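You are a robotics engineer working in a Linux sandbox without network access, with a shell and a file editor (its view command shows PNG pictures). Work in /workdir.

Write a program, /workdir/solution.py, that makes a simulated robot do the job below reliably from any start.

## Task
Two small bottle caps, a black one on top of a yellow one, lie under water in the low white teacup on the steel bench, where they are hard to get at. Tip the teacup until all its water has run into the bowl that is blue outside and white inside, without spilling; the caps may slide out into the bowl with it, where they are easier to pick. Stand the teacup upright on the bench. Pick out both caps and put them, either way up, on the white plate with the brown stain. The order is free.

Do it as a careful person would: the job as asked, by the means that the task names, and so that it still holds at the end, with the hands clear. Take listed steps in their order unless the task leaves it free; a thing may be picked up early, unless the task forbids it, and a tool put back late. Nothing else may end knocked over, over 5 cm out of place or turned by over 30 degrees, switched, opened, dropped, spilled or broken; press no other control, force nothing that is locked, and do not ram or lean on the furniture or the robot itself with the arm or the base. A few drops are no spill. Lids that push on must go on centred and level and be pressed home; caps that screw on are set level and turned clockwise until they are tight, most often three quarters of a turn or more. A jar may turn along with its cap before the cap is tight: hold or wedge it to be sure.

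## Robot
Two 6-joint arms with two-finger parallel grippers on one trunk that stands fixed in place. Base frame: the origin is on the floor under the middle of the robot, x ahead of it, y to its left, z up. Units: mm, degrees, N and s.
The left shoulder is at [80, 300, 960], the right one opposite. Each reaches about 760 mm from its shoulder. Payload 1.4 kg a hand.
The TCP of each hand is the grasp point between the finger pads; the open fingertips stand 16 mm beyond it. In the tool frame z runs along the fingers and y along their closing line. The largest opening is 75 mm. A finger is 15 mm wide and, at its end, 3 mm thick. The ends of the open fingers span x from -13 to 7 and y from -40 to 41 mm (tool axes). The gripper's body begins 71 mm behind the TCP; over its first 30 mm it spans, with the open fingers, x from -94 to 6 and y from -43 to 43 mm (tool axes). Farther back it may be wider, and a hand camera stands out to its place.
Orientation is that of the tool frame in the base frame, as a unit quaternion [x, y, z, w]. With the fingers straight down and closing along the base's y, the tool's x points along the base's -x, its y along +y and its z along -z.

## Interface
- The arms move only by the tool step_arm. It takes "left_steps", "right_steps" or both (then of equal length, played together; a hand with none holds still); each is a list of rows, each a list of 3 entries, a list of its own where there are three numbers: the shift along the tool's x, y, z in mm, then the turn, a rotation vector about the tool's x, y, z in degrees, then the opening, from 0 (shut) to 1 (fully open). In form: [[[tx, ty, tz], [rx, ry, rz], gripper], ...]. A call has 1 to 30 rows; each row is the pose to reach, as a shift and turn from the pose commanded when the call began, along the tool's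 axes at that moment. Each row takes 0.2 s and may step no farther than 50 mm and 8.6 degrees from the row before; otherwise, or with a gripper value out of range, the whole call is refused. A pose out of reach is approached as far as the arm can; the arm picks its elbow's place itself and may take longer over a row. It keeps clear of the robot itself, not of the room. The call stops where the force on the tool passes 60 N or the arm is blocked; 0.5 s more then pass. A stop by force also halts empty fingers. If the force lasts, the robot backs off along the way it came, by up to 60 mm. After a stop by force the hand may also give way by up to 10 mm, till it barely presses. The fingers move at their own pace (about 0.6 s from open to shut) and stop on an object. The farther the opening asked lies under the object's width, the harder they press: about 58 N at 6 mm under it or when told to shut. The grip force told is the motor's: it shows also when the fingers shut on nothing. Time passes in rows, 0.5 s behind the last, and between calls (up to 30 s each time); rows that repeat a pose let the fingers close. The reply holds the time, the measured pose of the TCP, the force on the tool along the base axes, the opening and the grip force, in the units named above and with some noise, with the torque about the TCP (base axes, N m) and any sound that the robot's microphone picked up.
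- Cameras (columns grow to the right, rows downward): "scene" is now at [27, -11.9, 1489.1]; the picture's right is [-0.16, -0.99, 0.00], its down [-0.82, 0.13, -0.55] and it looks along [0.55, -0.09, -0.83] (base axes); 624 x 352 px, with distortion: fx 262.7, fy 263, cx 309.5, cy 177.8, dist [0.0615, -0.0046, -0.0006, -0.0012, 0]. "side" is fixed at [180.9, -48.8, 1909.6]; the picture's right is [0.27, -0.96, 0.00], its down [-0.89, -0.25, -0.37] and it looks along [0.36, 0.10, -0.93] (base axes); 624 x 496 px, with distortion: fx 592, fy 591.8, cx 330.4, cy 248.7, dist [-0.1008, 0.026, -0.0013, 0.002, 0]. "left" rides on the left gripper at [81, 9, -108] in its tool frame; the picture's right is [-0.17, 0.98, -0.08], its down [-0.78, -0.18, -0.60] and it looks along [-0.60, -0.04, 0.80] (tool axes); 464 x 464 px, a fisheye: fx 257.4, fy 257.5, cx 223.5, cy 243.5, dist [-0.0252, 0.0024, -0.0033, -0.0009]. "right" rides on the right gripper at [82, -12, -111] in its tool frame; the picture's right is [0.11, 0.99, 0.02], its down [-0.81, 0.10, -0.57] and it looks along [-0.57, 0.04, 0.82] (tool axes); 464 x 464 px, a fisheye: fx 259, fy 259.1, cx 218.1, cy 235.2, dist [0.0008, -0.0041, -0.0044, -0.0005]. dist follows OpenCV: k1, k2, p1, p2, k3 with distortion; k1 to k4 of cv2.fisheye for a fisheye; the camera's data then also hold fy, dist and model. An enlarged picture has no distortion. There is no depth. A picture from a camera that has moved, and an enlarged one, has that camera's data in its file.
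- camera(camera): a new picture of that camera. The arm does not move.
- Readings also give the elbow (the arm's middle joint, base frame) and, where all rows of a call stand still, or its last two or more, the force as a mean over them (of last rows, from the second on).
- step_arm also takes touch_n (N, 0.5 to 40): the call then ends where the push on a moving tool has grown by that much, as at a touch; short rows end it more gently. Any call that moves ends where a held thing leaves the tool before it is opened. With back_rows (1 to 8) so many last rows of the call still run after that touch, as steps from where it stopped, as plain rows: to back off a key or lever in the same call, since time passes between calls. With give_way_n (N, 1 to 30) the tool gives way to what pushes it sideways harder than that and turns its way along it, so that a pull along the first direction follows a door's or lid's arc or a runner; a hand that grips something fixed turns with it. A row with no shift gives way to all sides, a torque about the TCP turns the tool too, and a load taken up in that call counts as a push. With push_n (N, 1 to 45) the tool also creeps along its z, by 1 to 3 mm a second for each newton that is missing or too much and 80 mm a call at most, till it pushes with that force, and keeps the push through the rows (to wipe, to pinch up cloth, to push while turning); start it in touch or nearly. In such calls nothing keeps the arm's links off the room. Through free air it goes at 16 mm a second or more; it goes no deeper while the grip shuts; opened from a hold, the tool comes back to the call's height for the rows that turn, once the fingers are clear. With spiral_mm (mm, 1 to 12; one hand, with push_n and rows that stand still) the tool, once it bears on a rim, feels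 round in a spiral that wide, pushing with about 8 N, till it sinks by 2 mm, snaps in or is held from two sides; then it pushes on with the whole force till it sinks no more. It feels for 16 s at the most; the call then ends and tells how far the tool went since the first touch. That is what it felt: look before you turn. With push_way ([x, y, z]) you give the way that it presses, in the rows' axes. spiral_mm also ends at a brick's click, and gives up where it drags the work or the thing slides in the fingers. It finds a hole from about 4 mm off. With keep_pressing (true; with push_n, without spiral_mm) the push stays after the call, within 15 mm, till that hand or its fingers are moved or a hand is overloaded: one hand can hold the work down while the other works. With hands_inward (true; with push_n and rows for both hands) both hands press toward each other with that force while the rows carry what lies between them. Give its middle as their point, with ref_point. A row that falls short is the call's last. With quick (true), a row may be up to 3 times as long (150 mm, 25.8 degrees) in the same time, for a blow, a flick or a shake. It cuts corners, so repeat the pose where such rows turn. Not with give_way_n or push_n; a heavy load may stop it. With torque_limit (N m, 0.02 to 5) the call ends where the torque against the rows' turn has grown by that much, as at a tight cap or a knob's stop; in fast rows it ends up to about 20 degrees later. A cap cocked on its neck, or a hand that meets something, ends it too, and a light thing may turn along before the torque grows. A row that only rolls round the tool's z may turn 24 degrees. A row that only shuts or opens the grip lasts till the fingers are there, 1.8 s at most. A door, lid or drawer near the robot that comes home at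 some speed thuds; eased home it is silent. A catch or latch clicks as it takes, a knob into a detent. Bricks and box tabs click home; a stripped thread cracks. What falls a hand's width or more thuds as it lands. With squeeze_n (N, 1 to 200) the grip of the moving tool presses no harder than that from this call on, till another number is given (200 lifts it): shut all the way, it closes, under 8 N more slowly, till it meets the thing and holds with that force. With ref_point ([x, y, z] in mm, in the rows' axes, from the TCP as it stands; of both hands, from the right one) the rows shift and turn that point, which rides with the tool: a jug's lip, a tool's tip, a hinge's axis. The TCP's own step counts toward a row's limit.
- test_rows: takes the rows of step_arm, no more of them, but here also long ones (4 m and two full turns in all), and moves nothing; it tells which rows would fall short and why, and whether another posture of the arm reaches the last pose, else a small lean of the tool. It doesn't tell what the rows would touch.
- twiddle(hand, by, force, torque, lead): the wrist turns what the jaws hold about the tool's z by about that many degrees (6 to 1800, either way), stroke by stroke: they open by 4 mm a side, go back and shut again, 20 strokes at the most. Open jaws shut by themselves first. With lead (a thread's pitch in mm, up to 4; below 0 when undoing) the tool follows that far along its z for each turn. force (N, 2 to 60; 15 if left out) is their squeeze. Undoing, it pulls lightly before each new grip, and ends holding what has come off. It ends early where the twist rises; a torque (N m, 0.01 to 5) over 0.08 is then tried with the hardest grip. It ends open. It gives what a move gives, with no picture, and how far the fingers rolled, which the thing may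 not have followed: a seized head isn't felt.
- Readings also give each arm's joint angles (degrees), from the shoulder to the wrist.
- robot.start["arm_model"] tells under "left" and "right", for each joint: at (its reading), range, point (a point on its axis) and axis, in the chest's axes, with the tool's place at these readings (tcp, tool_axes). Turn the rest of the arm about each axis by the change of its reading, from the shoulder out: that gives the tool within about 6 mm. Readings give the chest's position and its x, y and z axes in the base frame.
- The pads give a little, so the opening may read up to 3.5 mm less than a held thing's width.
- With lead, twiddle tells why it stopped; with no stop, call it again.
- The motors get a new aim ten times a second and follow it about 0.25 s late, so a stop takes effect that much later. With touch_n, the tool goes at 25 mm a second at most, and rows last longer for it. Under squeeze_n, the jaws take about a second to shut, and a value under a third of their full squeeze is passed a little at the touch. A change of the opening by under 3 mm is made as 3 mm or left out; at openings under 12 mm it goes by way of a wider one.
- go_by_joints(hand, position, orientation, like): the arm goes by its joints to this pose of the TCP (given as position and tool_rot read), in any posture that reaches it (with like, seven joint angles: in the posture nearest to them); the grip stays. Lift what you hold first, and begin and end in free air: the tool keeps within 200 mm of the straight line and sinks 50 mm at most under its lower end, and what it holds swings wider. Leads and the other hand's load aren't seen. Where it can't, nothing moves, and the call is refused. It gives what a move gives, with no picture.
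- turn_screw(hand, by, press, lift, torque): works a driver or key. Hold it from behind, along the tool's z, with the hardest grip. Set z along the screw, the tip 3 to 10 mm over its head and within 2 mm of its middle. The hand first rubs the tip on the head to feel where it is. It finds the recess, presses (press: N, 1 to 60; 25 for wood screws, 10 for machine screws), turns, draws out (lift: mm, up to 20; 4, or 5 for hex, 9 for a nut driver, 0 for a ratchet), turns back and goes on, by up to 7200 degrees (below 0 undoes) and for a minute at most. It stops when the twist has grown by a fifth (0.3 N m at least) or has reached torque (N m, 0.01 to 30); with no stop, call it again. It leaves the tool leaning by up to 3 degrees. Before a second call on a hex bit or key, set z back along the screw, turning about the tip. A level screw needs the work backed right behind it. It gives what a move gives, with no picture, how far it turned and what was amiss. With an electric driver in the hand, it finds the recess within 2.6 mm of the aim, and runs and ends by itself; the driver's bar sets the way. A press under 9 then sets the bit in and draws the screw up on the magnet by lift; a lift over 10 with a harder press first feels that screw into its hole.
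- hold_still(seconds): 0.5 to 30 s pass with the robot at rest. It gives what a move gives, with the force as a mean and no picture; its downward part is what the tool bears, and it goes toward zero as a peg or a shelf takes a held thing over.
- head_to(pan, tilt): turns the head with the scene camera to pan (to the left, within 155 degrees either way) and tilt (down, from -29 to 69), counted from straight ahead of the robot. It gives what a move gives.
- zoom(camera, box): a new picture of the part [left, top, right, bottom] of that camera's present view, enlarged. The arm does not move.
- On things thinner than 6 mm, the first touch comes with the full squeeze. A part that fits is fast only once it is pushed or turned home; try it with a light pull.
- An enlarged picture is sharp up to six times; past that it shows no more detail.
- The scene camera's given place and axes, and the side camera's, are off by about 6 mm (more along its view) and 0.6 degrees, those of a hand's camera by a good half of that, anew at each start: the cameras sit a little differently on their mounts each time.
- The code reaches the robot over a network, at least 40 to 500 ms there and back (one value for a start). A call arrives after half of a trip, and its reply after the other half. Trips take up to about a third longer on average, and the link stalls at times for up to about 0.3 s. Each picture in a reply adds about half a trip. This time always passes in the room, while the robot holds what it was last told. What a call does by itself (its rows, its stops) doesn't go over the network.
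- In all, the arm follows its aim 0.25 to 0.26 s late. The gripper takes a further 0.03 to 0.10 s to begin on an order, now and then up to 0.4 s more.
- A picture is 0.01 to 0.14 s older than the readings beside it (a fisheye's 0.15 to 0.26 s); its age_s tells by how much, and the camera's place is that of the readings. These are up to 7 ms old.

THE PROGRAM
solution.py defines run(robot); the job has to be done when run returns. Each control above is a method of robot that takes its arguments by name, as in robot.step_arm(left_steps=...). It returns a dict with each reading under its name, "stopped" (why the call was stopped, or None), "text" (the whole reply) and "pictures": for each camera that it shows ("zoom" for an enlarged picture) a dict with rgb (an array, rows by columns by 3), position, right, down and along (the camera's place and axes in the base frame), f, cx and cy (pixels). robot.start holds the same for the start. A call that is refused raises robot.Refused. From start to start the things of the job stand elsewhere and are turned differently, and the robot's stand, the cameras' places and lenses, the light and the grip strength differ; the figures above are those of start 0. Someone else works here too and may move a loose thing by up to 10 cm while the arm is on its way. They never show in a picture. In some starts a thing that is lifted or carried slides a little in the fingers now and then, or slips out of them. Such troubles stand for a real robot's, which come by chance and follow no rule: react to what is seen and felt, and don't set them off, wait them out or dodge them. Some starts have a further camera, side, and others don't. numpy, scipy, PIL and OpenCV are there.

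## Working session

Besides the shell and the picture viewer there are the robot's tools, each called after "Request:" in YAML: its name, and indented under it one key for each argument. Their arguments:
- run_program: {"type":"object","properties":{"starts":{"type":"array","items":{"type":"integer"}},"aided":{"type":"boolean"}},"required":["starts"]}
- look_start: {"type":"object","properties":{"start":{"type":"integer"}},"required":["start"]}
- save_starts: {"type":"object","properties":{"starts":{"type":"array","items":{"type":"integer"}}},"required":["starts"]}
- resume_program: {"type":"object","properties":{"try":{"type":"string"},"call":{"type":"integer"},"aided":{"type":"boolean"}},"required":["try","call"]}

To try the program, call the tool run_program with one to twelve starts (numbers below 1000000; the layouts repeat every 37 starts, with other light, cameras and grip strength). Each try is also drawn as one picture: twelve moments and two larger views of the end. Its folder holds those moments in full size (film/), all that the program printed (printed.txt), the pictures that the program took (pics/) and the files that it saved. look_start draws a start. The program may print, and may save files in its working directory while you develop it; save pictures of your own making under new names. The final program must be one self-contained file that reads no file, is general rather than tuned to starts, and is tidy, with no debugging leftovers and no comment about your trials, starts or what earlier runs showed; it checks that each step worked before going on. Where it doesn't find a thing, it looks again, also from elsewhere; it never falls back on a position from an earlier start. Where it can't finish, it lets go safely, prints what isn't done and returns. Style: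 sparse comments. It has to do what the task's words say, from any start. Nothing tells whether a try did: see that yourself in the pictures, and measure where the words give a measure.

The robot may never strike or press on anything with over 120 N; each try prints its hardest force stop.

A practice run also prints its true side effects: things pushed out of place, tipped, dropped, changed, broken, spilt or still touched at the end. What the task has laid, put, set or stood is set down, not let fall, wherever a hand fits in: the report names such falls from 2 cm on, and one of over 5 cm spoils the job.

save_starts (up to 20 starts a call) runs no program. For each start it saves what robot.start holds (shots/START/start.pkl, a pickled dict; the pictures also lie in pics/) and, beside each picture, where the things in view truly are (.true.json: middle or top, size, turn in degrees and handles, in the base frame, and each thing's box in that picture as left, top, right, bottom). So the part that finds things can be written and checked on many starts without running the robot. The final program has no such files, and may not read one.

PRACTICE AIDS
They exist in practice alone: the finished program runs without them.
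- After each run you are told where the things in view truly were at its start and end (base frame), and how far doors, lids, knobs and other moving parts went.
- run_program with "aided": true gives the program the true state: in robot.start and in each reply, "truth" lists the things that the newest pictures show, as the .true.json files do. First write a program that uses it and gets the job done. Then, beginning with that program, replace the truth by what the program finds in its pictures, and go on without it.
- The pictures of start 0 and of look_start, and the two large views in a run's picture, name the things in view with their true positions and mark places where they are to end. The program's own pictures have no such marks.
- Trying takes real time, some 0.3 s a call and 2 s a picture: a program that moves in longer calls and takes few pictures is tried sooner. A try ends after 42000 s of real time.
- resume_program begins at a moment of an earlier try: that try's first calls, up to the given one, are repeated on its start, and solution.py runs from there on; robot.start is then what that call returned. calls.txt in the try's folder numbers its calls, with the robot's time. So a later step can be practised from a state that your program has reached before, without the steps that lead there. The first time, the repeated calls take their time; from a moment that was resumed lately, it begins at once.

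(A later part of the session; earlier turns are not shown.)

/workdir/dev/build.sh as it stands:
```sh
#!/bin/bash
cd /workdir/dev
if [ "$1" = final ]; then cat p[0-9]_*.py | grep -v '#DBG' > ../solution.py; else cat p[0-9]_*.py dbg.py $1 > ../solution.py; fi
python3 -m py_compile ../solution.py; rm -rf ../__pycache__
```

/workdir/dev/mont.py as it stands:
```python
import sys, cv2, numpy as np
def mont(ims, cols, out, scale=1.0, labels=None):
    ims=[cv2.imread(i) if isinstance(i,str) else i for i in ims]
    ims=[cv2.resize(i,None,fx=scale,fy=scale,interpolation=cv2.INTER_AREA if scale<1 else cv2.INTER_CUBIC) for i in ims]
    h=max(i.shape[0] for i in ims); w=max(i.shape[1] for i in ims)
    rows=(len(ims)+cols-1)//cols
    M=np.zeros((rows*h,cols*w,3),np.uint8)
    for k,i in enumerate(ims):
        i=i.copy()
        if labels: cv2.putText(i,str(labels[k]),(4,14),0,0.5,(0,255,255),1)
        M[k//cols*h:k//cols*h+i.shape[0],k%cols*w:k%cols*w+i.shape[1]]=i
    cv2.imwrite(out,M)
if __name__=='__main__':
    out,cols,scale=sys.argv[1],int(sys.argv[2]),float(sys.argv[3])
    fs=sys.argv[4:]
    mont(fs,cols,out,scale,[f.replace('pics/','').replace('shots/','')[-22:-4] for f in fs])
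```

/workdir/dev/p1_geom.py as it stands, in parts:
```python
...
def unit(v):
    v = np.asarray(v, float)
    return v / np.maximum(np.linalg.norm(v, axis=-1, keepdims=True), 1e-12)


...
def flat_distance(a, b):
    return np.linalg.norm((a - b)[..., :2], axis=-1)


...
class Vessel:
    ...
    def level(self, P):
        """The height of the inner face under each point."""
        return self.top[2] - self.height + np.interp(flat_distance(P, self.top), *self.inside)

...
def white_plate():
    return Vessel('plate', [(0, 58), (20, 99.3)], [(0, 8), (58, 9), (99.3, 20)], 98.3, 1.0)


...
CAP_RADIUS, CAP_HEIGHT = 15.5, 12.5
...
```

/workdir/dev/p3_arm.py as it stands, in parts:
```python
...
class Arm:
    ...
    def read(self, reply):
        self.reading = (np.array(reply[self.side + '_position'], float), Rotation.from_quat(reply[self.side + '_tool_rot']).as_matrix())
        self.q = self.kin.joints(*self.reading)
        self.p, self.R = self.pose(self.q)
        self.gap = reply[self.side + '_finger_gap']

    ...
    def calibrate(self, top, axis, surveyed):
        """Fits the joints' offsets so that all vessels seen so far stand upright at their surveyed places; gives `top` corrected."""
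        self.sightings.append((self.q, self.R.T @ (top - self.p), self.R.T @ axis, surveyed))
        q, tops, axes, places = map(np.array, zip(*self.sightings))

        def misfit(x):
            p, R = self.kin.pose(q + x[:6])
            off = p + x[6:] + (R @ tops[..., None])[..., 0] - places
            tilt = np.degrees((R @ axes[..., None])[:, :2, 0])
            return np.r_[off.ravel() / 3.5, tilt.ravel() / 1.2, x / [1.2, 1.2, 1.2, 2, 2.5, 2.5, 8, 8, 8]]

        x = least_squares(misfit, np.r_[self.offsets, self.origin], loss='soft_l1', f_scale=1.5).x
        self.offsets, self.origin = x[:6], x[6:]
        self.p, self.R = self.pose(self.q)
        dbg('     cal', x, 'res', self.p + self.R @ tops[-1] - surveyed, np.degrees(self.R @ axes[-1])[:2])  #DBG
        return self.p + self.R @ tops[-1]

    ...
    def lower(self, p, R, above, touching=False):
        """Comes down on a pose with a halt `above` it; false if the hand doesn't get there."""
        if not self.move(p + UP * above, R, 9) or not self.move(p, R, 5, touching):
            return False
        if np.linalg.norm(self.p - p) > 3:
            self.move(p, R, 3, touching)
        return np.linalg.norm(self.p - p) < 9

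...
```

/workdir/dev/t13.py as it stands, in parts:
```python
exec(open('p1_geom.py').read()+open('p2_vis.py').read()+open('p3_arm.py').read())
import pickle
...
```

```bash
cd /workdir/dev; cat p5_cup.py p6_caps.py dbg.py
```

```text
    # ------------------------------------------------------------ the teacup

    def rim_pinch(self, az, side, lean):
        """The pose that pinches the teacup's wall, on its left (side 1) or right as seen along the heading `az`."""
        R = turn(heading(az), -7 * side) @ tool(az, lean)
        tip = self.cup.top + heading(az + 90 * side) * (self.cup.rim - 3) + heading(az) * 8 - UP * 25.5
        return tip - R @ TIP, R

    def hover_at_cup(self):
        """Chooses where to pinch the teacup and goes to above that place."""
        arm, options = self.arm, []
        for side, off, lean in grid([1, -1], np.arange(-60, 61, 5), [52, 46, 40]):
            az = arm.azimuth(self.cup.top) + off
            p, R = self.rim_pinch(az, side, lean)
            free = min(arm.margin(p + UP * h, R) for h in (0, 100))
            if free > 5 and apart(az + 90 * side, self.handle) > 65 and self.overlap(p + arm.shape(32) @ R.T, 12, self.cup) < 0:
                over_handle = max(0, 55 - apart(az - 50 * side, self.handle))
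                options.append((abs(off - 5 * side) + 3 * (52 - lean) + 2 * over_handle + 30 * (side < 0), (az, side, lean)))
        if not options:
            raise Trouble('the teacup cannot be reached')
        self.grasp = min(options)[1]
        p, R = self.rim_pinch(*self.grasp)
        arm.opening = 32
        return self.travel(p + UP * 70, R)

    def take_cup(self, least_gap):
        """Pinches the teacup's wall and lifts it a little; false if it doesn't hold."""
        arm, cup = self.arm, self.cup
        self.approach(cup, self.hover_at_cup)
        p, R = self.rim_pinch(*self.grasp)
        if arm.lower(p, R, 34):
            arm.grip(0, 5)
            if least_gap < arm.gap < 11:
                rim = arm.R.T @ (cup.top - arm.p)
                rim[1] = (cup.top - p) @ R[:, 1]
                self.held, arm.load = (rim, arm.R.T), rim - arm.R[2] * 35
                if arm.move(arm.p + UP * 20, arm.R, 3) and arm.gap > least_gap:
                    return True
                self.stand_cup()
                return False
        self.release(26, 65)
        return False

    def held_points(self):
        return self.held[0] + cup_points(self.cup, self.handle) @ self.held[1].T

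    def cup_pose(self, top, B):
        """The tool's pose that has the held teacup's rim at `top` and its axes at B."""
        R = B @ self.held[1].T
        return top - R @ self.held[0], R

    def pour_poses(self, lip, toward, tilts):
        """Poses with the rim's point at azimuth `lip` low over the bowl, facing the headings `toward`, at these tilts."""
        B = turn(UP, toward - lip) @ turn(heading(lip + 90), tilts)
        p, R = self.cup_pose(self.bowl.top - heading(toward) * 10 - B @ heading(lip) * self.cup.rim, B)
        rise = np.maximum(self.overlap(placed(np.r_[self.arm.shape(6), self.held_points()], p, R), 18), 0)
        return p + UP * rise[:, None], R, rise

    def plan_pour(self, steepest):
        """Chooses the point of the rim to pour over, and its heading at each tilt."""
        tilts, turns = np.arange(0, steepest + 1, 5.0), np.arange(-270, 271, 6.0)
        cells = grid(tilts, turns[:60])
        ends = grid(np.arange(len(turns)), np.arange(-15, 16)).astype(int)
        ends = ends[(ends.sum(1) >= 0) & (ends.sum(1) < len(turns))]
        best = (np.inf,)
        for lip in self.grasp[0] - self.grasp[1] * np.arange(25, 96, 7):
            p, R, rise = self.pour_poses(lip, cells[:, 1], cells[:, 0])
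            free, rise = self.arm.margin(p, R).reshape(len(tilts), 60), rise.reshape(len(tilts), 60)
            for n in range(21, len(tilts) + 1):
                way = ends[:, :1] + ends[:, 1:] * np.linspace(0, 1, n)
                cell = (np.arange(n), np.rint(way).astype(int) % 60)
                least = free[cell].min(1)
                cost = (-2 * tilts[n - 1] + 0.7 * rise[cell][:, -1] + 0.3 * rise[cell][:, 8:].mean(1) + 0.5 * np.abs(ends[:, 1])
                        - np.minimum(least, 8) + 0.4 * max(0, 50 - apart(lip, self.handle)) + np.where(least > 3, 0, np.inf))
                k = cost.argmin()
                if cost[k] < best[0]:
                    best = (cost[k], lip, turns[0] + 6 * way[k], tilts[:n])
        if len(best) == 1:
            raise Trouble('the teacup cannot be tipped over the bowl')
        dbg('plan', np.array(self.grasp), best[1], best[2][[0, -1]], best[3][-1])  #DBG
        return best[1:]

    def carry_cup(self, p, R):
        """Takes the upright teacup to a pose, turning it about the vertical only."""
        arm = self.arm
        s = np.linspace(0, 1, 16)[:, None]
        line, turned = arm.p + (p - arm.p) * s, spin(rotvec(R @ arm.R.T) * s) @ arm.R
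        line[:, 2] = (line[:, 2] + self.overlap(placed(np.r_[arm.shape(6), self.held_points()], line, turned), 22)).max()
        return arm.follow(list(zip(line, turned)) + [(p, R)], 13, 4)

    def pour(self, steepest, least_gap):
        """Tips the held teacup over the bowl and rights it again; false if it wasn't tipped all the way."""
        arm, bowl = self.arm, self.bowl
        for _ in range(3):
            plan, planned = self.plan_pour(steepest), bowl.top
            p, R, _ = self.pour_poses(*plan)
            if not self.carry_cup(p[0] + UP * 4, R[0]) or not self.sight(bowl) or arm.gap < least_gap:
                return False
            if flat_distance(bowl.top, planned) < 16:
                break
        way = list(zip(*self.pour_poses(*plan)[:2]))
        for done in range(0, len(way), 5):
            tipped = arm.follow(way[done:done + 5], 8, 2.5)
            if not tipped:
                break
        else:
            done = len(way) - 1
            arm.wait(12)
        arm.follow([(p + UP * 6, R) for p, R in way[done::-1]], 18)
        return tipped

    def stand_cup(self):
        arm = self.arm
        p, R = self.cup_pose(self.cup.top, np.eye(3))
        for _ in range(3):
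            if arm.gap < 1.5 or self.carry_cup(p + UP * 22, R):
                break
        if arm.gap > 1.5:
            arm.move(p + UP * 7, R, 4)
            arm.load = None
            arm.move(p - UP, R, 2, touching=True)
        self.held = arm.load = self.cup.surveyed = None
        self.release(26, 65)

    def release(self, opening, rise):
        """Opens the fingers and takes them straight up."""
        arm = self.arm
        arm.grip(max(opening, arm.opening), 5)
        arm.follow([arm.raised(arm.p, arm.R, arm.p[2] + h) for h in (rise / 2, rise)], 10, 4)

    def empty_cup(self, steepest):
        for least_gap in (4.8, 4.8, 3, 3):
            tipped = False
            if self.take_cup(least_gap):
                tipped = self.pour(steepest, least_gap)
                self.stand_cup()
            if not tipped:
                self.survey_all()
            self.look_into(self.cup)
            dbg('water', float(water_tint(self.cup.view, self.cup)))  #DBG
            if tipped and not water_tint(self.cup.view, self.cup) > 0.13:
                return
        raise Trouble('the teacup could not be emptied')

    # ------------------------------------------------------------ the caps

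    def floor(self, cap):
        return self.bench - 2 if cap.vessel is None else cap.vessel.level(cap.place)

    def plan_pick(self, cap, other):
        """The cheapest way to pinch a cap, as (cost, position, orientation, opening)."""
        arm, floor = self.arm, self.floor(cap)
        distance = np.inf if other is None else flat_distance(cap.place, other.place)
        off, lean, roll = grid(np.arange(-100, 101, 10), np.arange(10, 61, 5), [0, -7, 7]).T
        az = arm.azimuth(cap.place) + off
        R = turn(heading(az), roll) @ tool(az, lean)
        options = []
        # A cap that lies on the other is taken higher up.
        for opening, lift in grid([50, 44, 39], [0] if distance > 27 else [5, 12] if distance > 13 else [13]):
            p = np.r_[cap.place[:2], floor + 8.5 + lift] - R @ PAD
            fingers = placed(np.r_[finger_points(opening, -1), finger_points(opening, 1)], p, R)
            rise = np.maximum(np.maximum(self.overlap(fingers, 6) - 6, self.overlap(placed(body_points(arm.camera), p, R), 7)), 0)
            p = p + UP * rise[:, None]
            free = np.minimum(arm.margin(p, R), arm.margin(p + UP * 24, R))
            cost = (0.08 * np.abs(off) + 0.2 * np.abs(lean - 28) + 0.7 * np.abs(roll) + 0.1 * (50 - opening) ** 2 + 1.5 * lift
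                    + rise + 0.5 * rise ** 2 + np.where(free > 2.5, 0, np.inf))
            if other is not None:
                low = fingers[..., 2] + rise[:, None] < floor + CAP_HEIGHT
                room = np.where(low, flat_distance(fingers, other.place), 99).min(1) - CAP_RADIUS
                cost += 0.5 * np.clip(8 - room, 0, 12) ** 2
            k = cost.argmin()
            options.append((cost[k], p[k], R[k], opening))
            self.why = getattr(self, 'why', {}); self.why[cost[k]] = np.array([off[k], lean[k], roll[k], opening, lift, rise[k], room[k] if other else 99])  #DBG
        return min(options, key=lambda option: option[0])

    def pick_cap(self, caps):
        """Takes the upper or handier one of the caps; gives the height of its grip over the ground, or None."""
        arm, vessel = self.arm, caps[0].vessel
        caps = sorted(caps, key=lambda cap: cap.covered - 0.2 * cap.fullness)
        choices = [(caps[0], caps[1] if len(caps) > 1 else None)]
        if len(caps) > 1 and flat_distance(caps[0].place, caps[1].place) > 27:
            choices.append((caps[1], caps[0]))
        (cost, p, R, arm.opening), cap = min(((self.plan_pick(*c), c[0]) for c in choices), key=lambda c: c[0][0])
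        dbg('pick', cap.colour, float(cost), self.why[cost])  #DBG
        if cost > 170:
            raise Trouble('the %s cap cannot be reached' % cap.colour)
        ground = self.floor(cap)
        height = (p + R @ PAD)[2] - ground
        if not self.travel(*arm.raised(p, R, p[2] + (80 if vessel is self.bowl else 55))):
            return None
        shift = np.zeros(3)
        if vessel is not None:
            before = vessel.top
            if not self.sight(vessel) or flat_distance(vessel.top, before) > 18:
                return None
            shift = vessel.top - before
        view = self.picture(arm.side) if vessel is None else vessel.view
        seen = [c for c in find_caps(view, cap.place + shift, 50, vessel) if c.colour == cap.colour and c.fullness > 0.65]
        dbg_caps(self, 'hover', view, seen)  #DBG
        if seen:
            moved, along = seen[0].place - cap.place - shift, heading(azimuth(cap.place - view.p))
            dbg('moved', moved, 'shift', shift)  #DBG
            if np.linalg.norm(moved) > 25:
                return None
            shift = shift + moved - along * (moved @ along) * (1 if vessel else 0.5)
        reached = arm.lower(p + shift, R, 24, touching=True)
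        dbg_aim(self, cap)  #DBG
        if reached:
            arm.grip(0, 6, squeeze=15)
        if reached and arm.gap > 7:
            self.cap_source = (arm.p, arm.R)
            if arm.follow([(p + shift + UP * 24, R), arm.raised(p + shift, R, p[2] + 50)], 8, 4) and arm.gap > 7:
                return height
        self.cap_source = None
        self.release(30, 30)
        return None

    def plan_lay(self, height, level, laid):
        """A free place on the plate, from the plate's top, and the orientation for it; `level` was up when the cap was taken."""
        arm, plate = self.arm, self.plate
        az = arm.azimuth(plate.top)
        back, aside, lean, roll = grid([-30, -15, 0, 15, 30, 42], [-38, -27, 0, 27, 38], np.arange(10, 68, 3), [0, -15, 15, -30, 30]).T
        spots = plate.top - heading(az) * back[:, None] + heading(az + 90) * aside[:, None]
        R = tool(az, lean) @ turn(UP, roll)
        tilt = np.arccos(np.minimum((R @ level)[:, 2], 1))
        spots[:, 2] = plate.level(spots) + height + CAP_RADIUS * np.sin(tilt)
        p = spots - R @ PAD
        rise = np.maximum(self.overlap(placed(body_points(arm.camera), p, R), 7), 0)
        p = p + UP * rise[:, None]
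        cost = (25 * tilt + 3 * rise + 0.15 * flat_distance(spots, plate.top) + np.maximum(flat_distance(spots, plate.top) - 42, 0)
                + np.where(np.minimum(arm.margin(p, R), arm.margin(p + UP * 14, R)) > 2, 0, np.inf))
        if not laid:
            cost += 20 * (aside == 0)
        for cap in laid:
            cost += 5 * np.maximum(54 - flat_distance(spots, plate.top + cap), 0)
        if np.isinf(cost.min()):
            raise Trouble('the plate cannot be reached')
        k = cost.argmin()
        dbg('lay', np.array([cost[k], back[k], aside[k], lean[k], roll[k], np.degrees(tilt[k]), rise[k]]))  #DBG
        return p[k] - plate.top, R[k]

    def lay_cap(self, height, laid):
        """Sets the held cap down on the plate, clear of those at the offsets `laid`."""
        arm, plate, level = self.arm, self.plate, self.cap_source[1][2]

        def go():
            offset, R = self.plan_lay(height, level, laid)
            return self.travel(*arm.raised(plate.top + offset, R, self.bench + 95), 24)

        def search():
            self.travel(*arm.raised(*self.cap_source, self.bench + 110))
            self.survey([plate])

        self.approach(plate, go, search)
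        if arm.gap > 7:
            offset, R = self.plan_lay(height, level, laid)
            if not any(arm.lower(plate.top + offset, R, 14, touching=True) for _ in range(2)) and arm.gap > 7:
                raise Trouble('the cap cannot be set down on the plate')
            dbg_aim(self, None)  #DBG
        self.cap_source = None
        self.release(min(arm.gap + 12, 75), 40)

    def caps_on_bench(self, colours):
        """Looks for a dropped cap with the head camera, then closely with the hand's."""
        middle = np.r_[(self.bowl.top[:2] + self.plate.top[:2]) / 2, self.bench + 7]
        clutter = find_caps(self.first_view, middle, 420)
        self.park(self.arm)
        for _, wide in self.head_views():
            new = [cap for cap in find_caps(wide, middle, 420) if cap.colour in colours and cap.fullness > 0.4
                   and all(flat_distance(cap.place, old.place) > 15 for old in clutter)
                   and all(flat_distance(cap.place, vessel.top) > vessel.wall(8) for vessel in self.vessels)]
            dbg_caps(self, 'wide', wide, new)  #DBG
            for cap in new[:2]:
                self.look_down(cap.place)
                view = self.zoom(self.arm.side, self.picture(self.arm.side), cap.place, 65)
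                seen = [c for c in find_caps(view, cap.place, 50) if c.colour == cap.colour and c.fullness > 0.4]
                dbg_caps(self, 'bench', view, seen)  #DBG
                if seen:
                    return seen[:1]
            self.park(self.arm)
        return []

    def caps_from_above(self, vessel, least=0.0):
        self.look_into(vessel)
        view = vessel.view
        if view.fisheye:
            view = self.zoom(self.arm.side, view, vessel.top - UP * (vessel.height - 15), 0.85 * vessel.radius)
        return self.caps_in(vessel, view, least)

    def move_caps(self):
        plate, repours = self.plate, 2
        for _ in range(12):
            caps = self.caps_from_above(self.bowl)
            self.survey([plate])
            laid = self.caps_in(plate, plate.view)
            missing = [colour for colour in COLOURS if colour not in [cap.colour for cap in laid]]
            piled = not missing and flat_distance(laid[0].place, laid[1].place) < 24
            self.undone = ['the %s cap is not on the plate' % colour for colour in missing] + ['one cap lies on the other'] * int(piled)
            if not self.undone:
                return
            offsets = [cap.place - plate.top for cap in laid]
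            caps = [cap for cap in caps if cap.colour in missing]
            if missing and not caps and repours and any(cap.colour in missing for cap in self.caps_from_above(self.cup, 0.4)):
                repours -= 1
                self.empty_cup(135)
                continue
            caps = caps or (missing and self.caps_on_bench(missing)) or (piled and self.caps_from_above(plate))
            if not caps:
                raise Trouble('a cap is not to be seen')
            height = self.pick_cap(caps)
            if height is not None:
                self.lay_cap(height, offsets)
        raise Trouble('the caps could not be picked')

    # ------------------------------------------------------------ the whole

    def work(self):
        self.survey_all()
        for vessel in (self.bowl, self.cup):
            self.look_into(vessel)
        dbg('water', float(water_tint(self.cup.view, self.cup)))  #DBG
        self.empty_cup(120)
        del self.undone[0]
        self.move_caps()

    def let_go(self):
        """Sets down whatever the hand still holds, and takes it clear."""
        arm = self.arm
        if self.held is not None:
            self.stand_cup()
        elif self.cap_source is not None:
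            self.travel(*arm.raised(*self.cap_source, self.bench + 110))
            arm.lower(*self.cap_source, 24, touching=True)
            self.release(min(arm.gap + 12, 75), 40)
        self.park(arm)


def run(robot):
    job = Job(robot)
    try:
        job.work()
    except (Trouble, robot.Refused) as trouble:
        print('Not finished (%s): %s.' % (trouble, ', '.join(job.undone)))
    job.let_go()


import pickle as _pk
np.set_printoptions(suppress=True, linewidth=200, precision=1)
_N = [0]
def dbg(*a):
    with open('log.txt', 'a') as f: print(*[round(x, 2) if isinstance(x, float) else x for x in a], file=f)
def dbg_move(s, p, R):
    r = s.last
    extra = [l[:160] for l in r['text'].split('\n') if not l.startswith(('left_', 'right_', 'time_s', 'chest', 'head pan')) and 'joints allow' not in l]
    dbg('  ', s.side[0], r['time_s'], np.round(p).astype(int), 'e', s.p - p, 'r%.1f' % np.linalg.norm(rotvec(R @ s.R.T)), 'F', np.round(r[s.side + '_ft_force']).astype(int), 'q', s.q[2:].astype(int), 'g', s.gap, r[s.side + '_grip_force'], extra or '')
def dbg_save(tag, im, flip, **data):
    _N[0] += 1
    cv2.imwrite('d%03d_%s.jpg' % (_N[0], tag), im[::-1, ::-1] if flip else im)
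    _pk.dump(data, open('d%03d_%s.pkl' % (_N[0], tag), 'wb'))
    return _N[0]
def _vd(view): return {k: v for k, v in view.__dict__.items() if k != 'soft'}
def dbg_fit(tag, view, vessel, share, top, axis, top0=None, axis0=None):
    im = view.rgb[..., ::-1].copy(); B = align(UP, axis)
    for u in view.project(top + outline(vessel, (view.p - top) @ B)[0] @ B.T):
        cv2.circle(im, (int(round(u[0])), int(round(u[1]))), 1, (0, 0, 255) if view.visible(u) else (255, 0, 0), -1)
    top0 = vessel.top if top0 is None else top0; axis0 = UP if axis0 is None else axis0
    n = dbg_save(tag + '_' + vessel.name, im, view.p[2] < 1400, view=_vd(view), top=top, axis=axis, top0=top0, axis0=axis0, share=share)
    dbg(n, tag, vessel.name, float(share), top, 'd', top - top0 if top0 is not None else '', 'tilt', np.degrees(axis[:2]) if tag != 'inhand' else np.degrees(np.cross(axis0, axis)))
def dbg_side(job, P=None, r=130):
    if 'side' in job.robot.start['pictures']:
        v = job.zoom('side', View(job.robot.start['pictures']['side']), job.bowl.top if P is None else P, r)
        dbg_save('side', v.rgb[..., ::-1], False)
def dbg_truth(job, camera='right'):
    return {t['name']: t for t in job.robot.camera(camera=camera).get('truth', [])}
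def dbg_joints(s, rising, moved, touching):
    if s.side == 'right' and not touching:
        lev = np.zeros(6)
        if s.load is not None:
            p, R = s.kin.pose(s.q + np.eye(7, 6)); z = (p + R @ s.load)[:, 2]; lev = z[:6] - z[6]
        with open('joints.txt', 'a') as f: print(*np.round(np.r_[(2 * rising - 1) * moved, s.kin.joints(*s.sent) - s.q, lev, s.q], 2), file=f)
def dbg_caps(job, tag, view, caps):
    im = view.rgb[..., ::-1].copy()
    for c in caps:
        cv2.polylines(im, [view.project(c.place + ring(24) * CAP_RADIUS).round().astype(np.int32)], True, (0, 0, 255) if c.colour == 'black' else (255, 0, 0), 1)
    n = dbg_save('caps_' + tag, im, view.p[2] < 1400, view=_vd(view), tops=[v.top for v in job.vessels], bench=job.bench)
    dbg(n, 'caps', tag, *['%s %s full %.2f cov %.2f;' % (c.colour, (c.place - (c.vessel.top if c.vessel else 0))[:2], c.fullness, c.covered) for c in caps])
def dbg_aim(job, cap):
    if 'truth' in job.robot.start:
        T = dbg_truth(job); v = T.get('used bowl' if cap else 'used plate')
        if v: dbg('TRUE', *['%s %s %d;' % (n[:3], np.array(t['centre']) - v['centre'] + UP * v['size'][2] / 2, t['tilt']) for n, t in T.items() if n in ('lid', 'drink bottle cap')],
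            'pad', job.arm.p + job.arm.R @ PAD - (job.bowl.top - UP * 68 if cap else job.plate.top - UP * 20))
```

```bash
cd /workdir/dev; sed -i 's/water_tint(self.cup.view, self.cup) > 0.13/water_tint(self.cup.view, self.cup) > 0.05/' p5_cup.py; ./build.sh
```

```text
(no output)
```

Request:
run_program:
  starts: [0,4]
  aided: true

```text
start 0: the program ran to its end; ended at 172 s after 89 calls; force stops 0; side effects: none; picture: runs/015_start0/film.png
truly, at the start (base frame, mm): used teacup middle [533.0, -52.0, 882.0], turned -84.0 degrees; used bowl middle [540.0, -223.0, 885.0], turned 98.0 degrees; steel bench top top [694.0, 401.0, 851.0], turned -84.0 degrees; drink bottle cap middle [531.0, -40.0, 877.0], turned -84.0 degrees; used plate middle [471.0, 267.0, 861.0], turned -48.0 degrees; steel bench drawer middle [526.0, 382.0, 709.0], slid to 0.0 (shut 0.0, open 605.0); used paper cup middle [599.0, 400.0, 880.0], turned -110.0 degrees; used teaspoon middle [472.0, 684.0, 858.0], turned -89.0 degrees; used fork middle [394.0, 730.0, 862.0], turned -84.0 degrees
truly, at the end (base frame, mm): used teacup middle [538.0, -48.0, 882.0], turned -87.0 degrees; used bowl middle [540.0, -223.0, 885.0], turned 98.0 degrees; steel bench top top [694.0, 401.0, 851.0], turned -84.0 degrees; drink bottle cap middle [475.0, 227.0, 863.0], turned 40.0 degrees; used plate middle [471.0, 267.0, 861.0], turned -48.0 degrees; lid middle [442.0, 277.0, 864.0], turned 3.0 degrees; used fork middle [394.0, 730.0, 862.0], turned -84.0 degrees; used teaspoon middle [472.0, 684.0, 858.0], turned -89.0 degrees; used paper cup middle [599.0, 400.0, 880.0], turned -110.0 degrees; bread crumb middle [584.0, 691.0, 854.0], turned 70.0 degrees;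 water bottle middle [640.0, 661.0, 958.0], turned 115.0 degrees
truly, parts that move: steel bench drawer slides from 0 (shut) to 605 (open) mm: 0 at the start, 0 to 0 on the way, 0 at the end

start 4: the program ran to its end; ended at 197 s after 88 calls; force stops 0; side effects: none; picture: runs/015_start4/film.png
truly, at the start (base frame, mm): used teacup middle [540.0, -140.0, 888.0], turned -87.0 degrees; used bowl middle [656.0, -373.0, 891.0], turned -124.0 degrees; steel bench top top [730.0, 301.0, 857.0], turned -87.0 degrees; drink bottle cap middle [539.0, -128.0, 883.0], turned -87.0 degrees; used plate middle [474.0, 93.0, 867.0], turned 53.0 degrees; steel bench drawer middle [561.0, 293.0, 715.0], slid to 0.0 (shut 0.0, open 605.0); used paper cup middle [681.0, 308.0, 886.0], turned -33.0 degrees; used fork middle [452.0, 648.0, 868.0], turned -87.0 degrees; used teaspoon middle [522.0, 652.0, 864.0], turned -87.0 degrees; bread crumb middle [637.0, 607.0, 860.0], turned -31.0 degrees; bread crumb middle [617.0, 645.0, 860.0], turned 21.0 degrees; water bottle middle [717.0, 549.0, 964.0], turned -115.0 degrees; bread crumb middle [629.0, 679.0, 860.0], turned -52.0 degrees
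truly, at the end (base frame, mm): used teacup middle [536.0, -139.0, 888.0], turned -96.0 degrees; used bowl middle [656.0, -374.0, 891.0], turned -123.0 degrees; steel bench top top [730.0, 301.0, 857.0], turned -87.0 degrees; drink bottle cap middle [491.0, 70.0, 869.0], turned -107.0 degrees; used plate middle [474.0, 93.0, 867.0], turned 53.0 degrees; lid middle [465.0, 122.0, 870.0], turned -37.0 degrees; used fork middle [452.0, 648.0, 868.0], turned -87.0 degrees; used teaspoon middle [522.0, 652.0, 864.0], turned -87.0 degrees; dish brush middle [393.0, 846.0, 877.0], turned -87.0 degrees; bread crumb middle [617.0, 645.0, 860.0], turned 21.0 degrees
truly, parts that move: steel bench drawer slides from 0 (shut) to 605 (open) mm: 0 at the start, 0 to 0 on the way, 0 at the end; dryer start button slides from 0 (shut) to 4 (open) mm: -0 at the start, -0 to -0 on the way, -0 at the end
```

View /workdir/runs/015_start0/film.png

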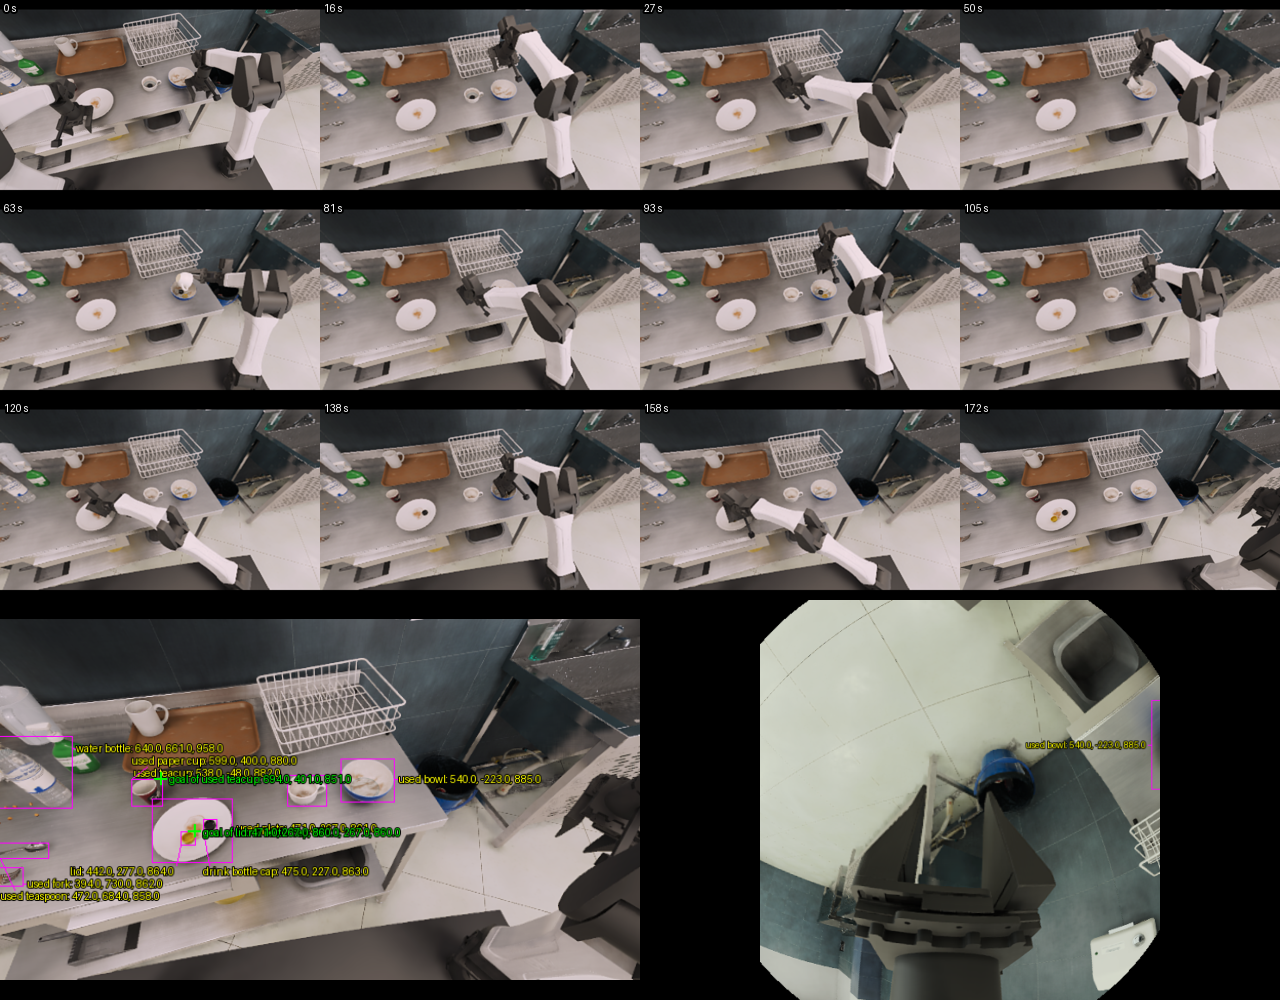

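```bash
cd /workdir; cut -c1-200 runs/015_start0/log.txt
```

```text
mount right 0.81 [-3.4  0.4  6.8]
mount left 0.92 [ 7.2  2.4 -7.5]
   r 4.3 [ 232 -521 1040] e [-0.8 -0.4  0.8] r0.4 F [ 3 -4  3] q [91 74 90  0] g 75.0 0.1 
   l 8.3 [ 232  521 1040] e [0.6 0.7 3.2] r0.6 F [1 1 0] q [90 75 89  0] g 75.0 0.1 
1 spot plate 1.0 [471.1 263.4 879.7] d  tilt [0. 0.]
2 spot bowl 0.99 [ 540.5 -224.9  929.7] d  tilt [0. 0.]
3 spot teacup 0.97 [529.8 -42.3 925.5] d  tilt [0. 0.]
   r 16.2 [ 569 -210 1041] e [2.  0.9 0.9] r0.7 F [-8 -2 -4] q [44 62 90  1] g 75.0 0.1 
4 sight bowl 1.0 [ 541.6 -212.7  922.7] d [-0.6 12.9 -5.1] tilt [ 0.2 -5.3]
     cal [ 0.5 -0.2 -0.1  0.5  3.3 -2.4  0.3  2.6  2.8] res [-0.1 -0.5 -0.5] [-0.2 -1.2]
   r 21.9 [476  11 990] e [-1.1  1.   0.6] r0.3 F [-5 -5 -2] q [ 34  82  89 -89] g 75.0 0.1 
5 sight teacup 0.74 [530.8 -43.3 920.5] d [-2.3 -0.8 -1.3] tilt [ -1.6 -12.1]
     cal [ 0.8  0.1  0.1  1.1  4.  -2.9  4.4  4.9  6. ] res [-0.3 -0.3 -0.2] [ -1.2 -10.8]
water 0.07
   r 27.3 [509 -10 979] e [-1.4 -0.9 -3.4] r1.0 F [3 2 1] q [93 12 91 -2] g 32.3 0.0 
6 sight teacup 0.85 [535.1 -44.5 923.2] d [ 2.3 -1.7  1.6] tilt [ 0.1 -1.3]
     cal [ 1.2  0.2  0.1  1.3  4.4 -3.2  4.9  5.   6.4] res [ 1.  -1.4  0.5] [ 0.1 -0.8]
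   r 29.7 [510 -11 944] e [ 0.  -0.8 -0.3] r0.3 F [1 1 3] q [98  3 90 -1] g 32.3 0.1 
   r 32.4 [510 -11 910] e [-0.6 -1.3  0.3] r0.3 F [0 0 2] q [103  -3  90  -1] g 32.3 0.0 
   r 34.4 [510 -12 910] e [0. 0. 0.] r0.0 F [-2 -1  2] q [103  -3  90  -1] g 6.7 58.1 
   r 37.0 [510 -12 930] e [-1.7 -0.3 -5.1] r0.8 F [ 1  1 -5] q [101   0  90  -1] g 6.7 58.8 
plan [33.6  1.  52. ] -12.44 [-84. -90.] 120.0
   r 43.3 [ 560 -142  999] e [0.6 0.7 0.8] r0.9 F [-4 -4 -4] q [ 47  64 134  56] g 6.6 58.6 
7 sight bowl 0.99 [ 541.5 -228.3  928. ] d [-0.7 -2.2  0.8] tilt [-1.1  1.1]
     cal [ 1.1  0.1  0.2  1.3  3.9 -3.4  5.8  4.6  6.8] res [-0.5 -2.3 -0.3] [-0.8  0.8]
   r 46.6 [ 561 -144 1004] e [ 1.   1.8 -1. ] r0.6 F [ 2  2 -1] q [ 52  60 115  60] g 6.6 58.1 
   r 49.8 [ 564 -156 1018] e [-0.2 -0.2 -0.3] r0.2 F [8 2 1] q [59 55 90 64] g 6.6 58.5 
   r 53.2 [ 566 -180 1013] e [-0.3 -0.1  3.8] r0.4 F [5 0 0] q [73 42 64 70] g 6.6 58.2 
   r 56.6 [ 568 -211 1005] e [ 1.1  0.1 -1. ] r0.1 F [0 0 0] q [85 25 39 79] g 6.6 58.4 
   r 59.8 [ 568 -243 1009] e [-0.2 -0.6 -0.6] r0.3 F [-2  0  0] q [ 97  -6  18 104] g 6.6 58.0 
   r 68.2 [ 559 -143 1001] e [1.5 0.6 4.7] r0.5 F [1 0 1] q [ 45  65 135  56] g 6.6 57.9 
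   r 74.3 [510 -12 932] e [0.4 0.8 3.7] r0.7 F [-1  0  1] q [101   0  91  -1] g 6.6 58.2 
   r 76.5 [510 -12 917] e [0.1 0.6 1.8] r0.5 F [-1  0  0] q [103  -3  91  -1] g 5.9 58.3 
   r 78.7 [510 -12 909] e [0.7 0.4 3.7] r0.7 F [-3 -1  2] q [103  -4  91  -2] g 5.8 57.7 
   r 80.9 [511 -11 912] e [0. 0. 0.] r0.0 F [-2 -1  2] q [103  -4  91  -2] g 25.8 0.1 
   r 83.6 [511 -11 977] e [-0.8 -1.2 -4.7] r0.4 F [-1 -1 -2] q [95  9 91 -2] g 25.8 0.0 
   r 87.4 [485  21 985] e [ 0.2 -0.6 -2.5] r0.2 F [-5 -5 -4] q [ 38  71  91 -58] g 25.8 0.0 
8 sight teacup 0.99 [537.1 -37.5 923.7] d [3.  6.4 1.5] tilt [-1.  -2.2]
     cal [ 1.2  0.4  0.2  1.5  4.1 -3.3  6.6  5.   8.5] res [ 0.  -0.2  1.6] [-0.9 -1.8]
water 0.0
   r 92.3 [ 582 -210 1005] e [1.6 0.4 3.4] r0.8 F [-2  0 -2] q [36 66 86  4] g 25.8 0.1 
9 sight bowl 1.0 [ 539.9 -225.4  927.2] d [-1.9  2.4 -0.3] tilt [0.4 0.6]
     cal [ 1.2  0.4  0.2  1.3  3.9 -3.3  6.8  4.   8.5] res [-1.7  0.  -0.3] [0.3 0.4]
10 caps bowl black [14.5  8.4] full 0.98 cov 0.00; yellow [-19.6 -10.3] full 0.96 cov 0.00;
11 spot plate 1.0 [470.8 263.3 880.1] d [-0.2 -0.1  0.4] tilt [0. 0.]
12 caps plate
pick black 2.0 [20.  30.   0.  50.   0.   0.  23.3]
   r 96.7 [ 550 -220  966] e [-1.8 -0.6 -3.1] r0.7 F [6 1 1] q [ 70  48  74 -16] g 49.8 0.0 
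13 sight bowl 0.94 [ 542.1 -226.2  926.2] d [ 1.6 -0.6 -1.2] tilt [ 0.7 -0.4]
     cal [ 1.2  0.3  0.2  1.4  3.9 -3.4  6.7  3.9  7.9] res [-0.1 -0.5 -1.3] [ 0.6 -0.4]
14 caps hover black [14.3 10.2] full 1.00 cov 0.00;
moved [-0.2  1.8  0. ] shift [ 1.7 -0.6 -1. ]
   r 99.6 [ 550 -219  909] e [-0.7  0.6 -1.3] r0.6 F [ 0 -1  2] q [ 80  36  75 -16] g 49.8 0.1 
   r 101.8 [ 550 -219  885] e [ 0.2 -0.5  0.6] r0.2 F [0 1 2] q [ 84  31  75 -16] g 49.8 0.1 
TRUE dri [12.  7. 22.] 180; lid [-21. -11.  18.] 166; pad [13.8  9.2 18.6]
   r 105.2 [ 550 -220  882] e [0. 0. 0.] r0.0 F [-1  1  1] q [ 85  30  75 -16] g 29.8 16.4 
   r 107.8 [ 550 -219  936] e [-0.3  0.2 -1.1] r0.3 F [ 0  1 -3] q [ 76  41  74 -16] g 29.8 16.1 
lay [ 13.   15.  -27.   49.    0.   19.2   0. ]
   r 113.4 [479 228 955] e [0.8 0.2 2.2] r0.3 F [ -9 -12  -2] q [31 31 84  1] g 29.8 15.4 
15 sight plate 1.0 [471.6 268.  886.5] d [0.5 4.5 6.8] tilt [ 1.  -0.7]
     cal [ 1.4  0.5  0.1  1.5  4.  -3.7  7.2  2.9  8.4] res [-0.2  3.7  5.1] [ 0.9 -0.4]
lay [ 14.1  30.  -27.   46.  -15.   18.5   0. ]
   r 116.1 [471 220 908] e [-0.1 -0.9  1.8] r0.3 F [-5 -7  0] q [ 29  36  85 -11] g 29.8 15.9 
   r 118.2 [471 220 894] e [-1.  -1.1 -2.6] r0.6 F [2 2 0] q [ 35  31  85 -12] g 29.8 15.7 
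   r 119.8 [471 220 894] e [2.  1.5 4.5] r0.7 F [-3 -2 -3] q [ 34  31  85 -12] g 29.8 15.8 
TRUE dri [  2. -41.  31.] 161; lid [  48. -501.   18.] 166; pad [  6.3 -38.6  26.7]
   r 121.8 [473 222 899] e [0. 0. 0.] r0.0 F [4 6 0] q [ 34  31  85 -12] g 41.8 0.0 
   r 124.0 [473 222 939] e [0.6 0.3 0.3] r0.3 F [-4 -5 -2] q [ 39  28  85 -11] g 41.8 0.0 
   r 128.4 [ 583 -208 1005] e [ 0.  -1.7  3.8] r0.4 F [ 4 -1  1] q [34 68 86  4] g 41.8 0.0 
16 sight bowl 1.0 [ 542.2 -227.9  926.7] d [ 0.  -1.7  0.3] tilt [ 1.4 -0.4]
     cal [ 1.4  0.4  0.2  1.5  4.  -3.7  7.3  3.1  7.6] res [ 0. -2. -1.] [ 1.3 -0.4]
17 caps bowl yellow [-20.9  -9.9] full 0.97 cov 0.00;
18 spot plate 1.0 [470.9 263.3 880.1] d [ 0.  -3.9 -4.8] tilt [0. 0.]
19 caps plate black [  0.5 -42. ] full 0.98 cov 0.00;
pick yellow 10.74 [20.  15.   0.  44.   0.   1.6 99. ]
   r 132.9 [ 518 -239  969] e [-2.2  0.8 -2. ] r0.5 F [8 1 2] q [ 55  69  80 -16] g 44.6 0.1 
20 sight bowl 0.96 [ 541.2 -226.4  925.6] d [-1.1  1.2 -1.2] tilt [ 1.  -0.3]
     cal [ 1.4  0.3  0.1  1.5  4.  -3.7  7.4  2.9  7.1] res [-0.9 -0.6 -1.9] [ 0.9 -0.3]
21 caps hover yellow [-17.6  -8.3] full 0.71 cov 0.00;
moved [3.3 1.6 0. ] shift [-0.9  1.3 -1. ]
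   r 135.8 [ 517 -238  912] e [ 1.7 -0.4 -0.9] r0.4 F [0 0 1] q [ 69  55  80 -15] g 44.6 0.0 
   r 138.0 [ 517 -238  888] e [0.5 0.7 0.1] r0.1 F [2 0 2] q [ 73  51  80 -15] g 44.6 0.1 
   r 140.9 [ 518 -238  886] e [0. 0. 0.] r0.0 F [-2  0  0] q [ 74  50  80 -15] g 30.6 16.3 
   r 143.5 [ 517 -238  939] e [-1.4 -1.6 -3.9] r0.5 F [ 0  1 -2] q [ 64  62  80 -16] g 30.6 16.8 
lay [19.8 15.  27.  49.  15.  34.7  0. ]
   r 150.0 [435 260 955] e [-1.7  0.4  0.2] r0.2 F [-4 -5 -2] q [33 30 87 20] g 30.4 16.1 
22 sight plate 1.0 [470.7 267.2 885.7] d [-0.4  3.8  6. ] tilt [ 1.  -0.5]
     cal [ 1.5  0.4  0.1  1.6  4.1 -3.8  7.7  2.7  7.5] res [-0.4  3.3  5. ] [ 1.  -0.3]
lay [20.6 15.  27.  49.  30.  36.7  0. ]
   r 152.5 [435 264 913] e [-0.9  0.1 -1.1] r0.5 F [ -8 -12  -2] q [30 31 86 34] g 30.4 15.7 
   r 154.3 [435 264 899] e [-0.1 -1.4 -3.4] r0.4 F [-1  0 -1] q [35 27 86 34] g 30.4 15.6 
   r 155.9 [435 264 899] e [-0.2 -0.5 -1.6] r0.3 F [-3 -4  1] q [34 28 86 34] g 30.4 15.6 
   r 157.9 [434 263 895] e [0. 0. 0.] r0.0 F [-1  0  1] q [34 28 86 34] g 42.4 0.2 
   r 160.1 [434 263 935] e [ 0.1 -0.7  2.3] r0.1 F [-5 -5 -1] q [40 25 86 34] g 42.4 0.1 
   r 164.9 [ 582 -208 1005] e [ 0.6 -0.1  4. ] r0.5 F [6 2 3] q [35 67 86  4] g 42.4 0.1 
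23 sight bowl 0.98 [ 542.  -227.7  926.4] d [ 0.6 -1.4  0.5] tilt [ 1.2 -0.1]
     cal [ 1.5  0.3  0.1  1.6  4.1 -3.8  7.8  2.7  7. ] res [-0.2 -1.8 -1.3] [ 1.1 -0.1]
24 caps bowl
25 spot plate 1.0 [471.  263.4 879.9] d [ 0.3 -3.4 -4.8] tilt [0. 0.]
26 caps plate black [  0.5 -42. ] full 0.98 cov 0.00; yellow [-31.5   7.5] full 0.98 cov 0.00;
   r 172.2 [ 232 -521 1040] e [0.3 0.8 1.5] r0.2 F [ 3 -2  1] q [93 71 85  2] g 42.4 0.0 
```

```bash
cd /workdir; cat > dev/summ.sh <<'E'
#!/bin/bash
# compact log
for d in "$@"; do echo "== $d"; cat $d/printed.txt 2>/dev/null; grep -v '^     cal\|^mount left' $d/log.txt | awk '/^   [rl] /{ if ($0 ~ /\[.[a-zA-Z]/) print; next} {print}' | cut -c1-170; done
E
chmod +x dev/summ.sh; dev/summ.sh runs/015_start4; cd runs; python3 ../dev/mont.py /tmp/m.png 4 0.7 015_start0/d005*.jpg 015_start0/d008*.jpg 015_start0/d010*.jpg 015_start0/d021*.jpg 015_start4/d005*.jpg 015_start4/d0*caps_bowl.jpg
```

```text
== runs/015_start4
mount right 0.83 [ 0.5 -3.2  2.3]
1 spot plate 1.0 [461.5  98.3 884.2] d  tilt [0. 0.]
2 spot bowl 0.95 [ 648.2 -367.2  925. ] d  tilt [0. 0.]
3 spot teacup 0.92 [ 526.  -122.5  926.4] d  tilt [0. 0.]
4 sight bowl 1.0 [ 664.6 -372.1  938.5] d [24.2 -9.3  6.3] tilt [-1.4  4.5]
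5 sight teacup 0.99 [ 520.6 -122.4  927.6] d [-5.5  0.1  1.3] tilt [-0.3 -0.2]
water 0.16
6 sight teacup 0.99 [ 527.3 -121.2  924.3] d [ 2.6  0.7 -2.4] tilt [0.3 0.1]
plan [26.  1. 52.] -41.03 [-90. -90.] 120.0
7 sight bowl 0.98 [ 642.  -368.9  931.7] d [ 0.1 -6.1 -0.1] tilt [0.9 1.8]
8 sight teacup 0.99 [ 523.1 -121.6  926.8] d [-3.6 -0.   1.8] tilt [-0.4 -0.1]
water 0.0
9 sight bowl 1.0 [ 639.3 -368.2  933. ] d [-2.8 -1.7  1.3] tilt [-0.2 -0. ]
10 caps bowl black [23.7 -9.5] full 1.02 cov 0.00; yellow [-15.9   5.3] full 0.91 cov 0.00;
11 spot plate 1.0 [461.5  98.4 884.2] d [ 0.   0.1 -0. ] tilt [0. 0.]
12 caps plate
pick black 11.79 [-10.   40.    0.   44.    0.    2.3  23.2]
13 sight bowl 0.89 [ 644.1 -362.6  929.4] d [ 4.1  4.4 -3.5] tilt [0.9 0.6]
14 caps hover black [ 24.7 -10.7] full 1.08 cov 0.00;
moved [ 0.9 -1.2  0. ] shift [ 2.9  3.9 -2.8]
TRUE dri [20. -9. 22.] 180; pad [ 24.3 -11.2  22.8]
lay [  4.2   0.  -27.   40.    0.    0.3   0. ]
15 sight plate 1.0 [459.7 101.4 888.9] d [-1.8  3.   4.7] tilt [0.6 0.4]
lay [  4.2   0.  -27.   40.    0.    0.3   0. ]
TRUE dri [ 17. -23.  22.] 179; pad [ 18.8 -18.7  19.1]
16 sight bowl 1.0 [ 640.9 -367.3  932.4] d [-2.  -4.2  2.3] tilt [-0.4 -0.1]
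17 caps bowl yellow [-16.2   4.9] full 0.91 cov 0.00;
18 spot plate 1.0 [461.5  98.3 884.2] d [ 1.1 -2.5 -4.1] tilt [0. 0.]
19 caps plate black [ 12.7 -23.5] full 0.98 cov 0.00;
pick yellow 24.03 [-10.   30.    0.   39.    0.    3.7  99. ]
20 sight bowl 0.97 [ 643.  -363.8  929.3] d [ 2.   2.8 -3.1] tilt [0.4 0.9]
21 caps hover
lay [  4.8 -15.   27.   31.    0.    0.4   0. ]
22 sight plate 1.0 [461.  101.9 889.8] d [-0.5  3.6  5.5] tilt [0.6 0.6]
lay [  4.8 -15.   27.   31.    0.    0.4   0. ]
TRUE dri [ 17. -23.  12.] 180; lid [-9. 29. 13.] 179; pad [-7.  28.5 21.1]
23 sight bowl 0.98 [ 643.6 -364.3  930.1] d [ 1.3 -0.8  0.3] tilt [-0.1  3.3]
24 caps bowl
25 spot plate 1.0 [461.4  98.3 884.2] d [ 0.5 -3.  -5.1] tilt [0. 0.]
26 caps plate yellow [-11.3  28.4] full 0.98 cov 0.00; black [ 12.7 -23.5] full 0.98 cov 0.00;
```

View /tmp/m.png

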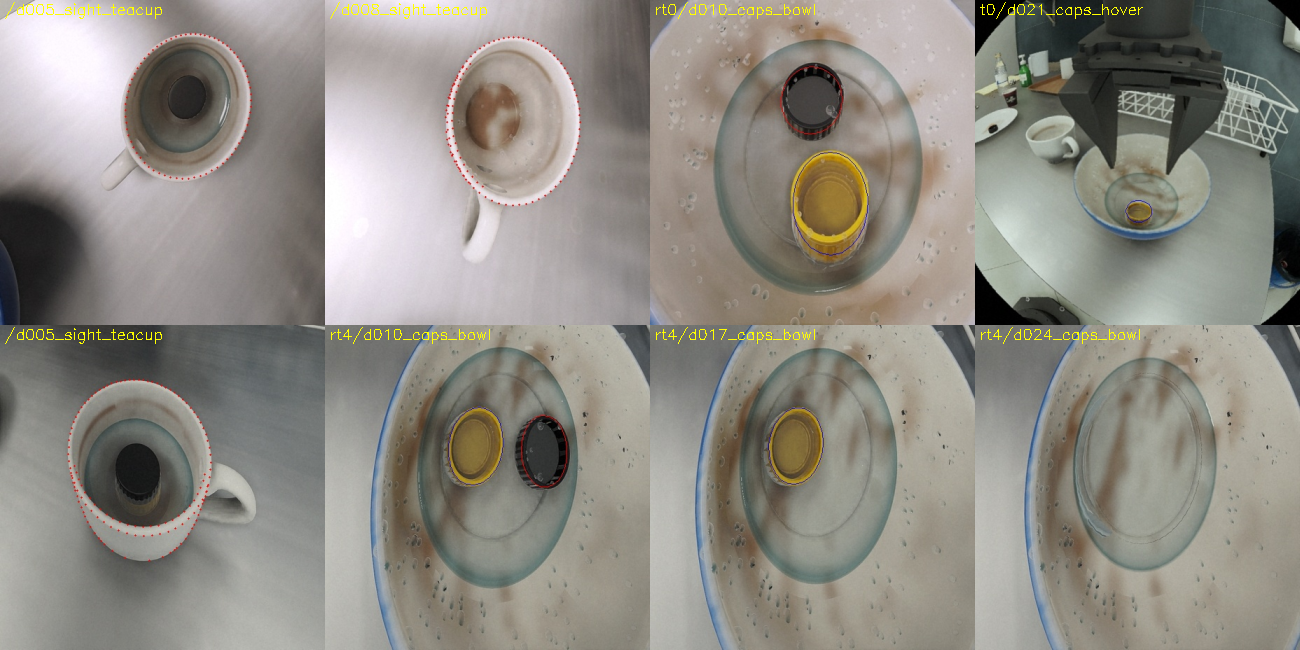

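```bash
cd /workdir/dev; python3 - <<'E'
import re
def sub(f,a,b):
    s=open(f).read(); assert s.count(a)==1,(f,a,s.count(a)); open(f,'w').write(s.replace(a,b))
sub('p1_geom.py',"[(0, 8), (58, 9), (99.3, 20)]","[(0, 6), (58, 6.5), (99.3, 20)]")
sub('p6_caps.py',"plate.level(spots) + height + CAP_RADIUS * np.sin(tilt)","plate.level(spots) + min(height, 8) + 0.4 * CAP_RADIUS * np.sin(tilt)")
sub('p3_arm.py',"        if np.linalg.norm(self.p - p) > 3:\n","        if flat_distance(self.p, p) > 3 or not -5 < (self.p - p)[2] < 3:\n")
sub('p3_arm.py',"""        q, tops, axes, places = map(np.array, zip(*self.sightings))
""","""        q, tops, axes, places = map(np.array, zip(*self.sightings))
        slant = np.clip(2 * np.linalg.norm(np.cross(unit(tops - self.camera), axes), axis=1, keepdims=True), 0.3, 1)
""")
sub('p3_arm.py',"tilt = np.degrees((R @ axes[..., None])[:, :2, 0])","tilt = np.degrees((R @ axes[..., None])[:, :2, 0]) * slant")
E
cat > sub.py <<'E'
def sub(f,a,b):
    s=open(f).read(); assert s.count(a)==1,(f,a,s.count(a)); open(f,'w').write(s.replace(a,b))
E
./build.sh
```

```text
(no output)
```

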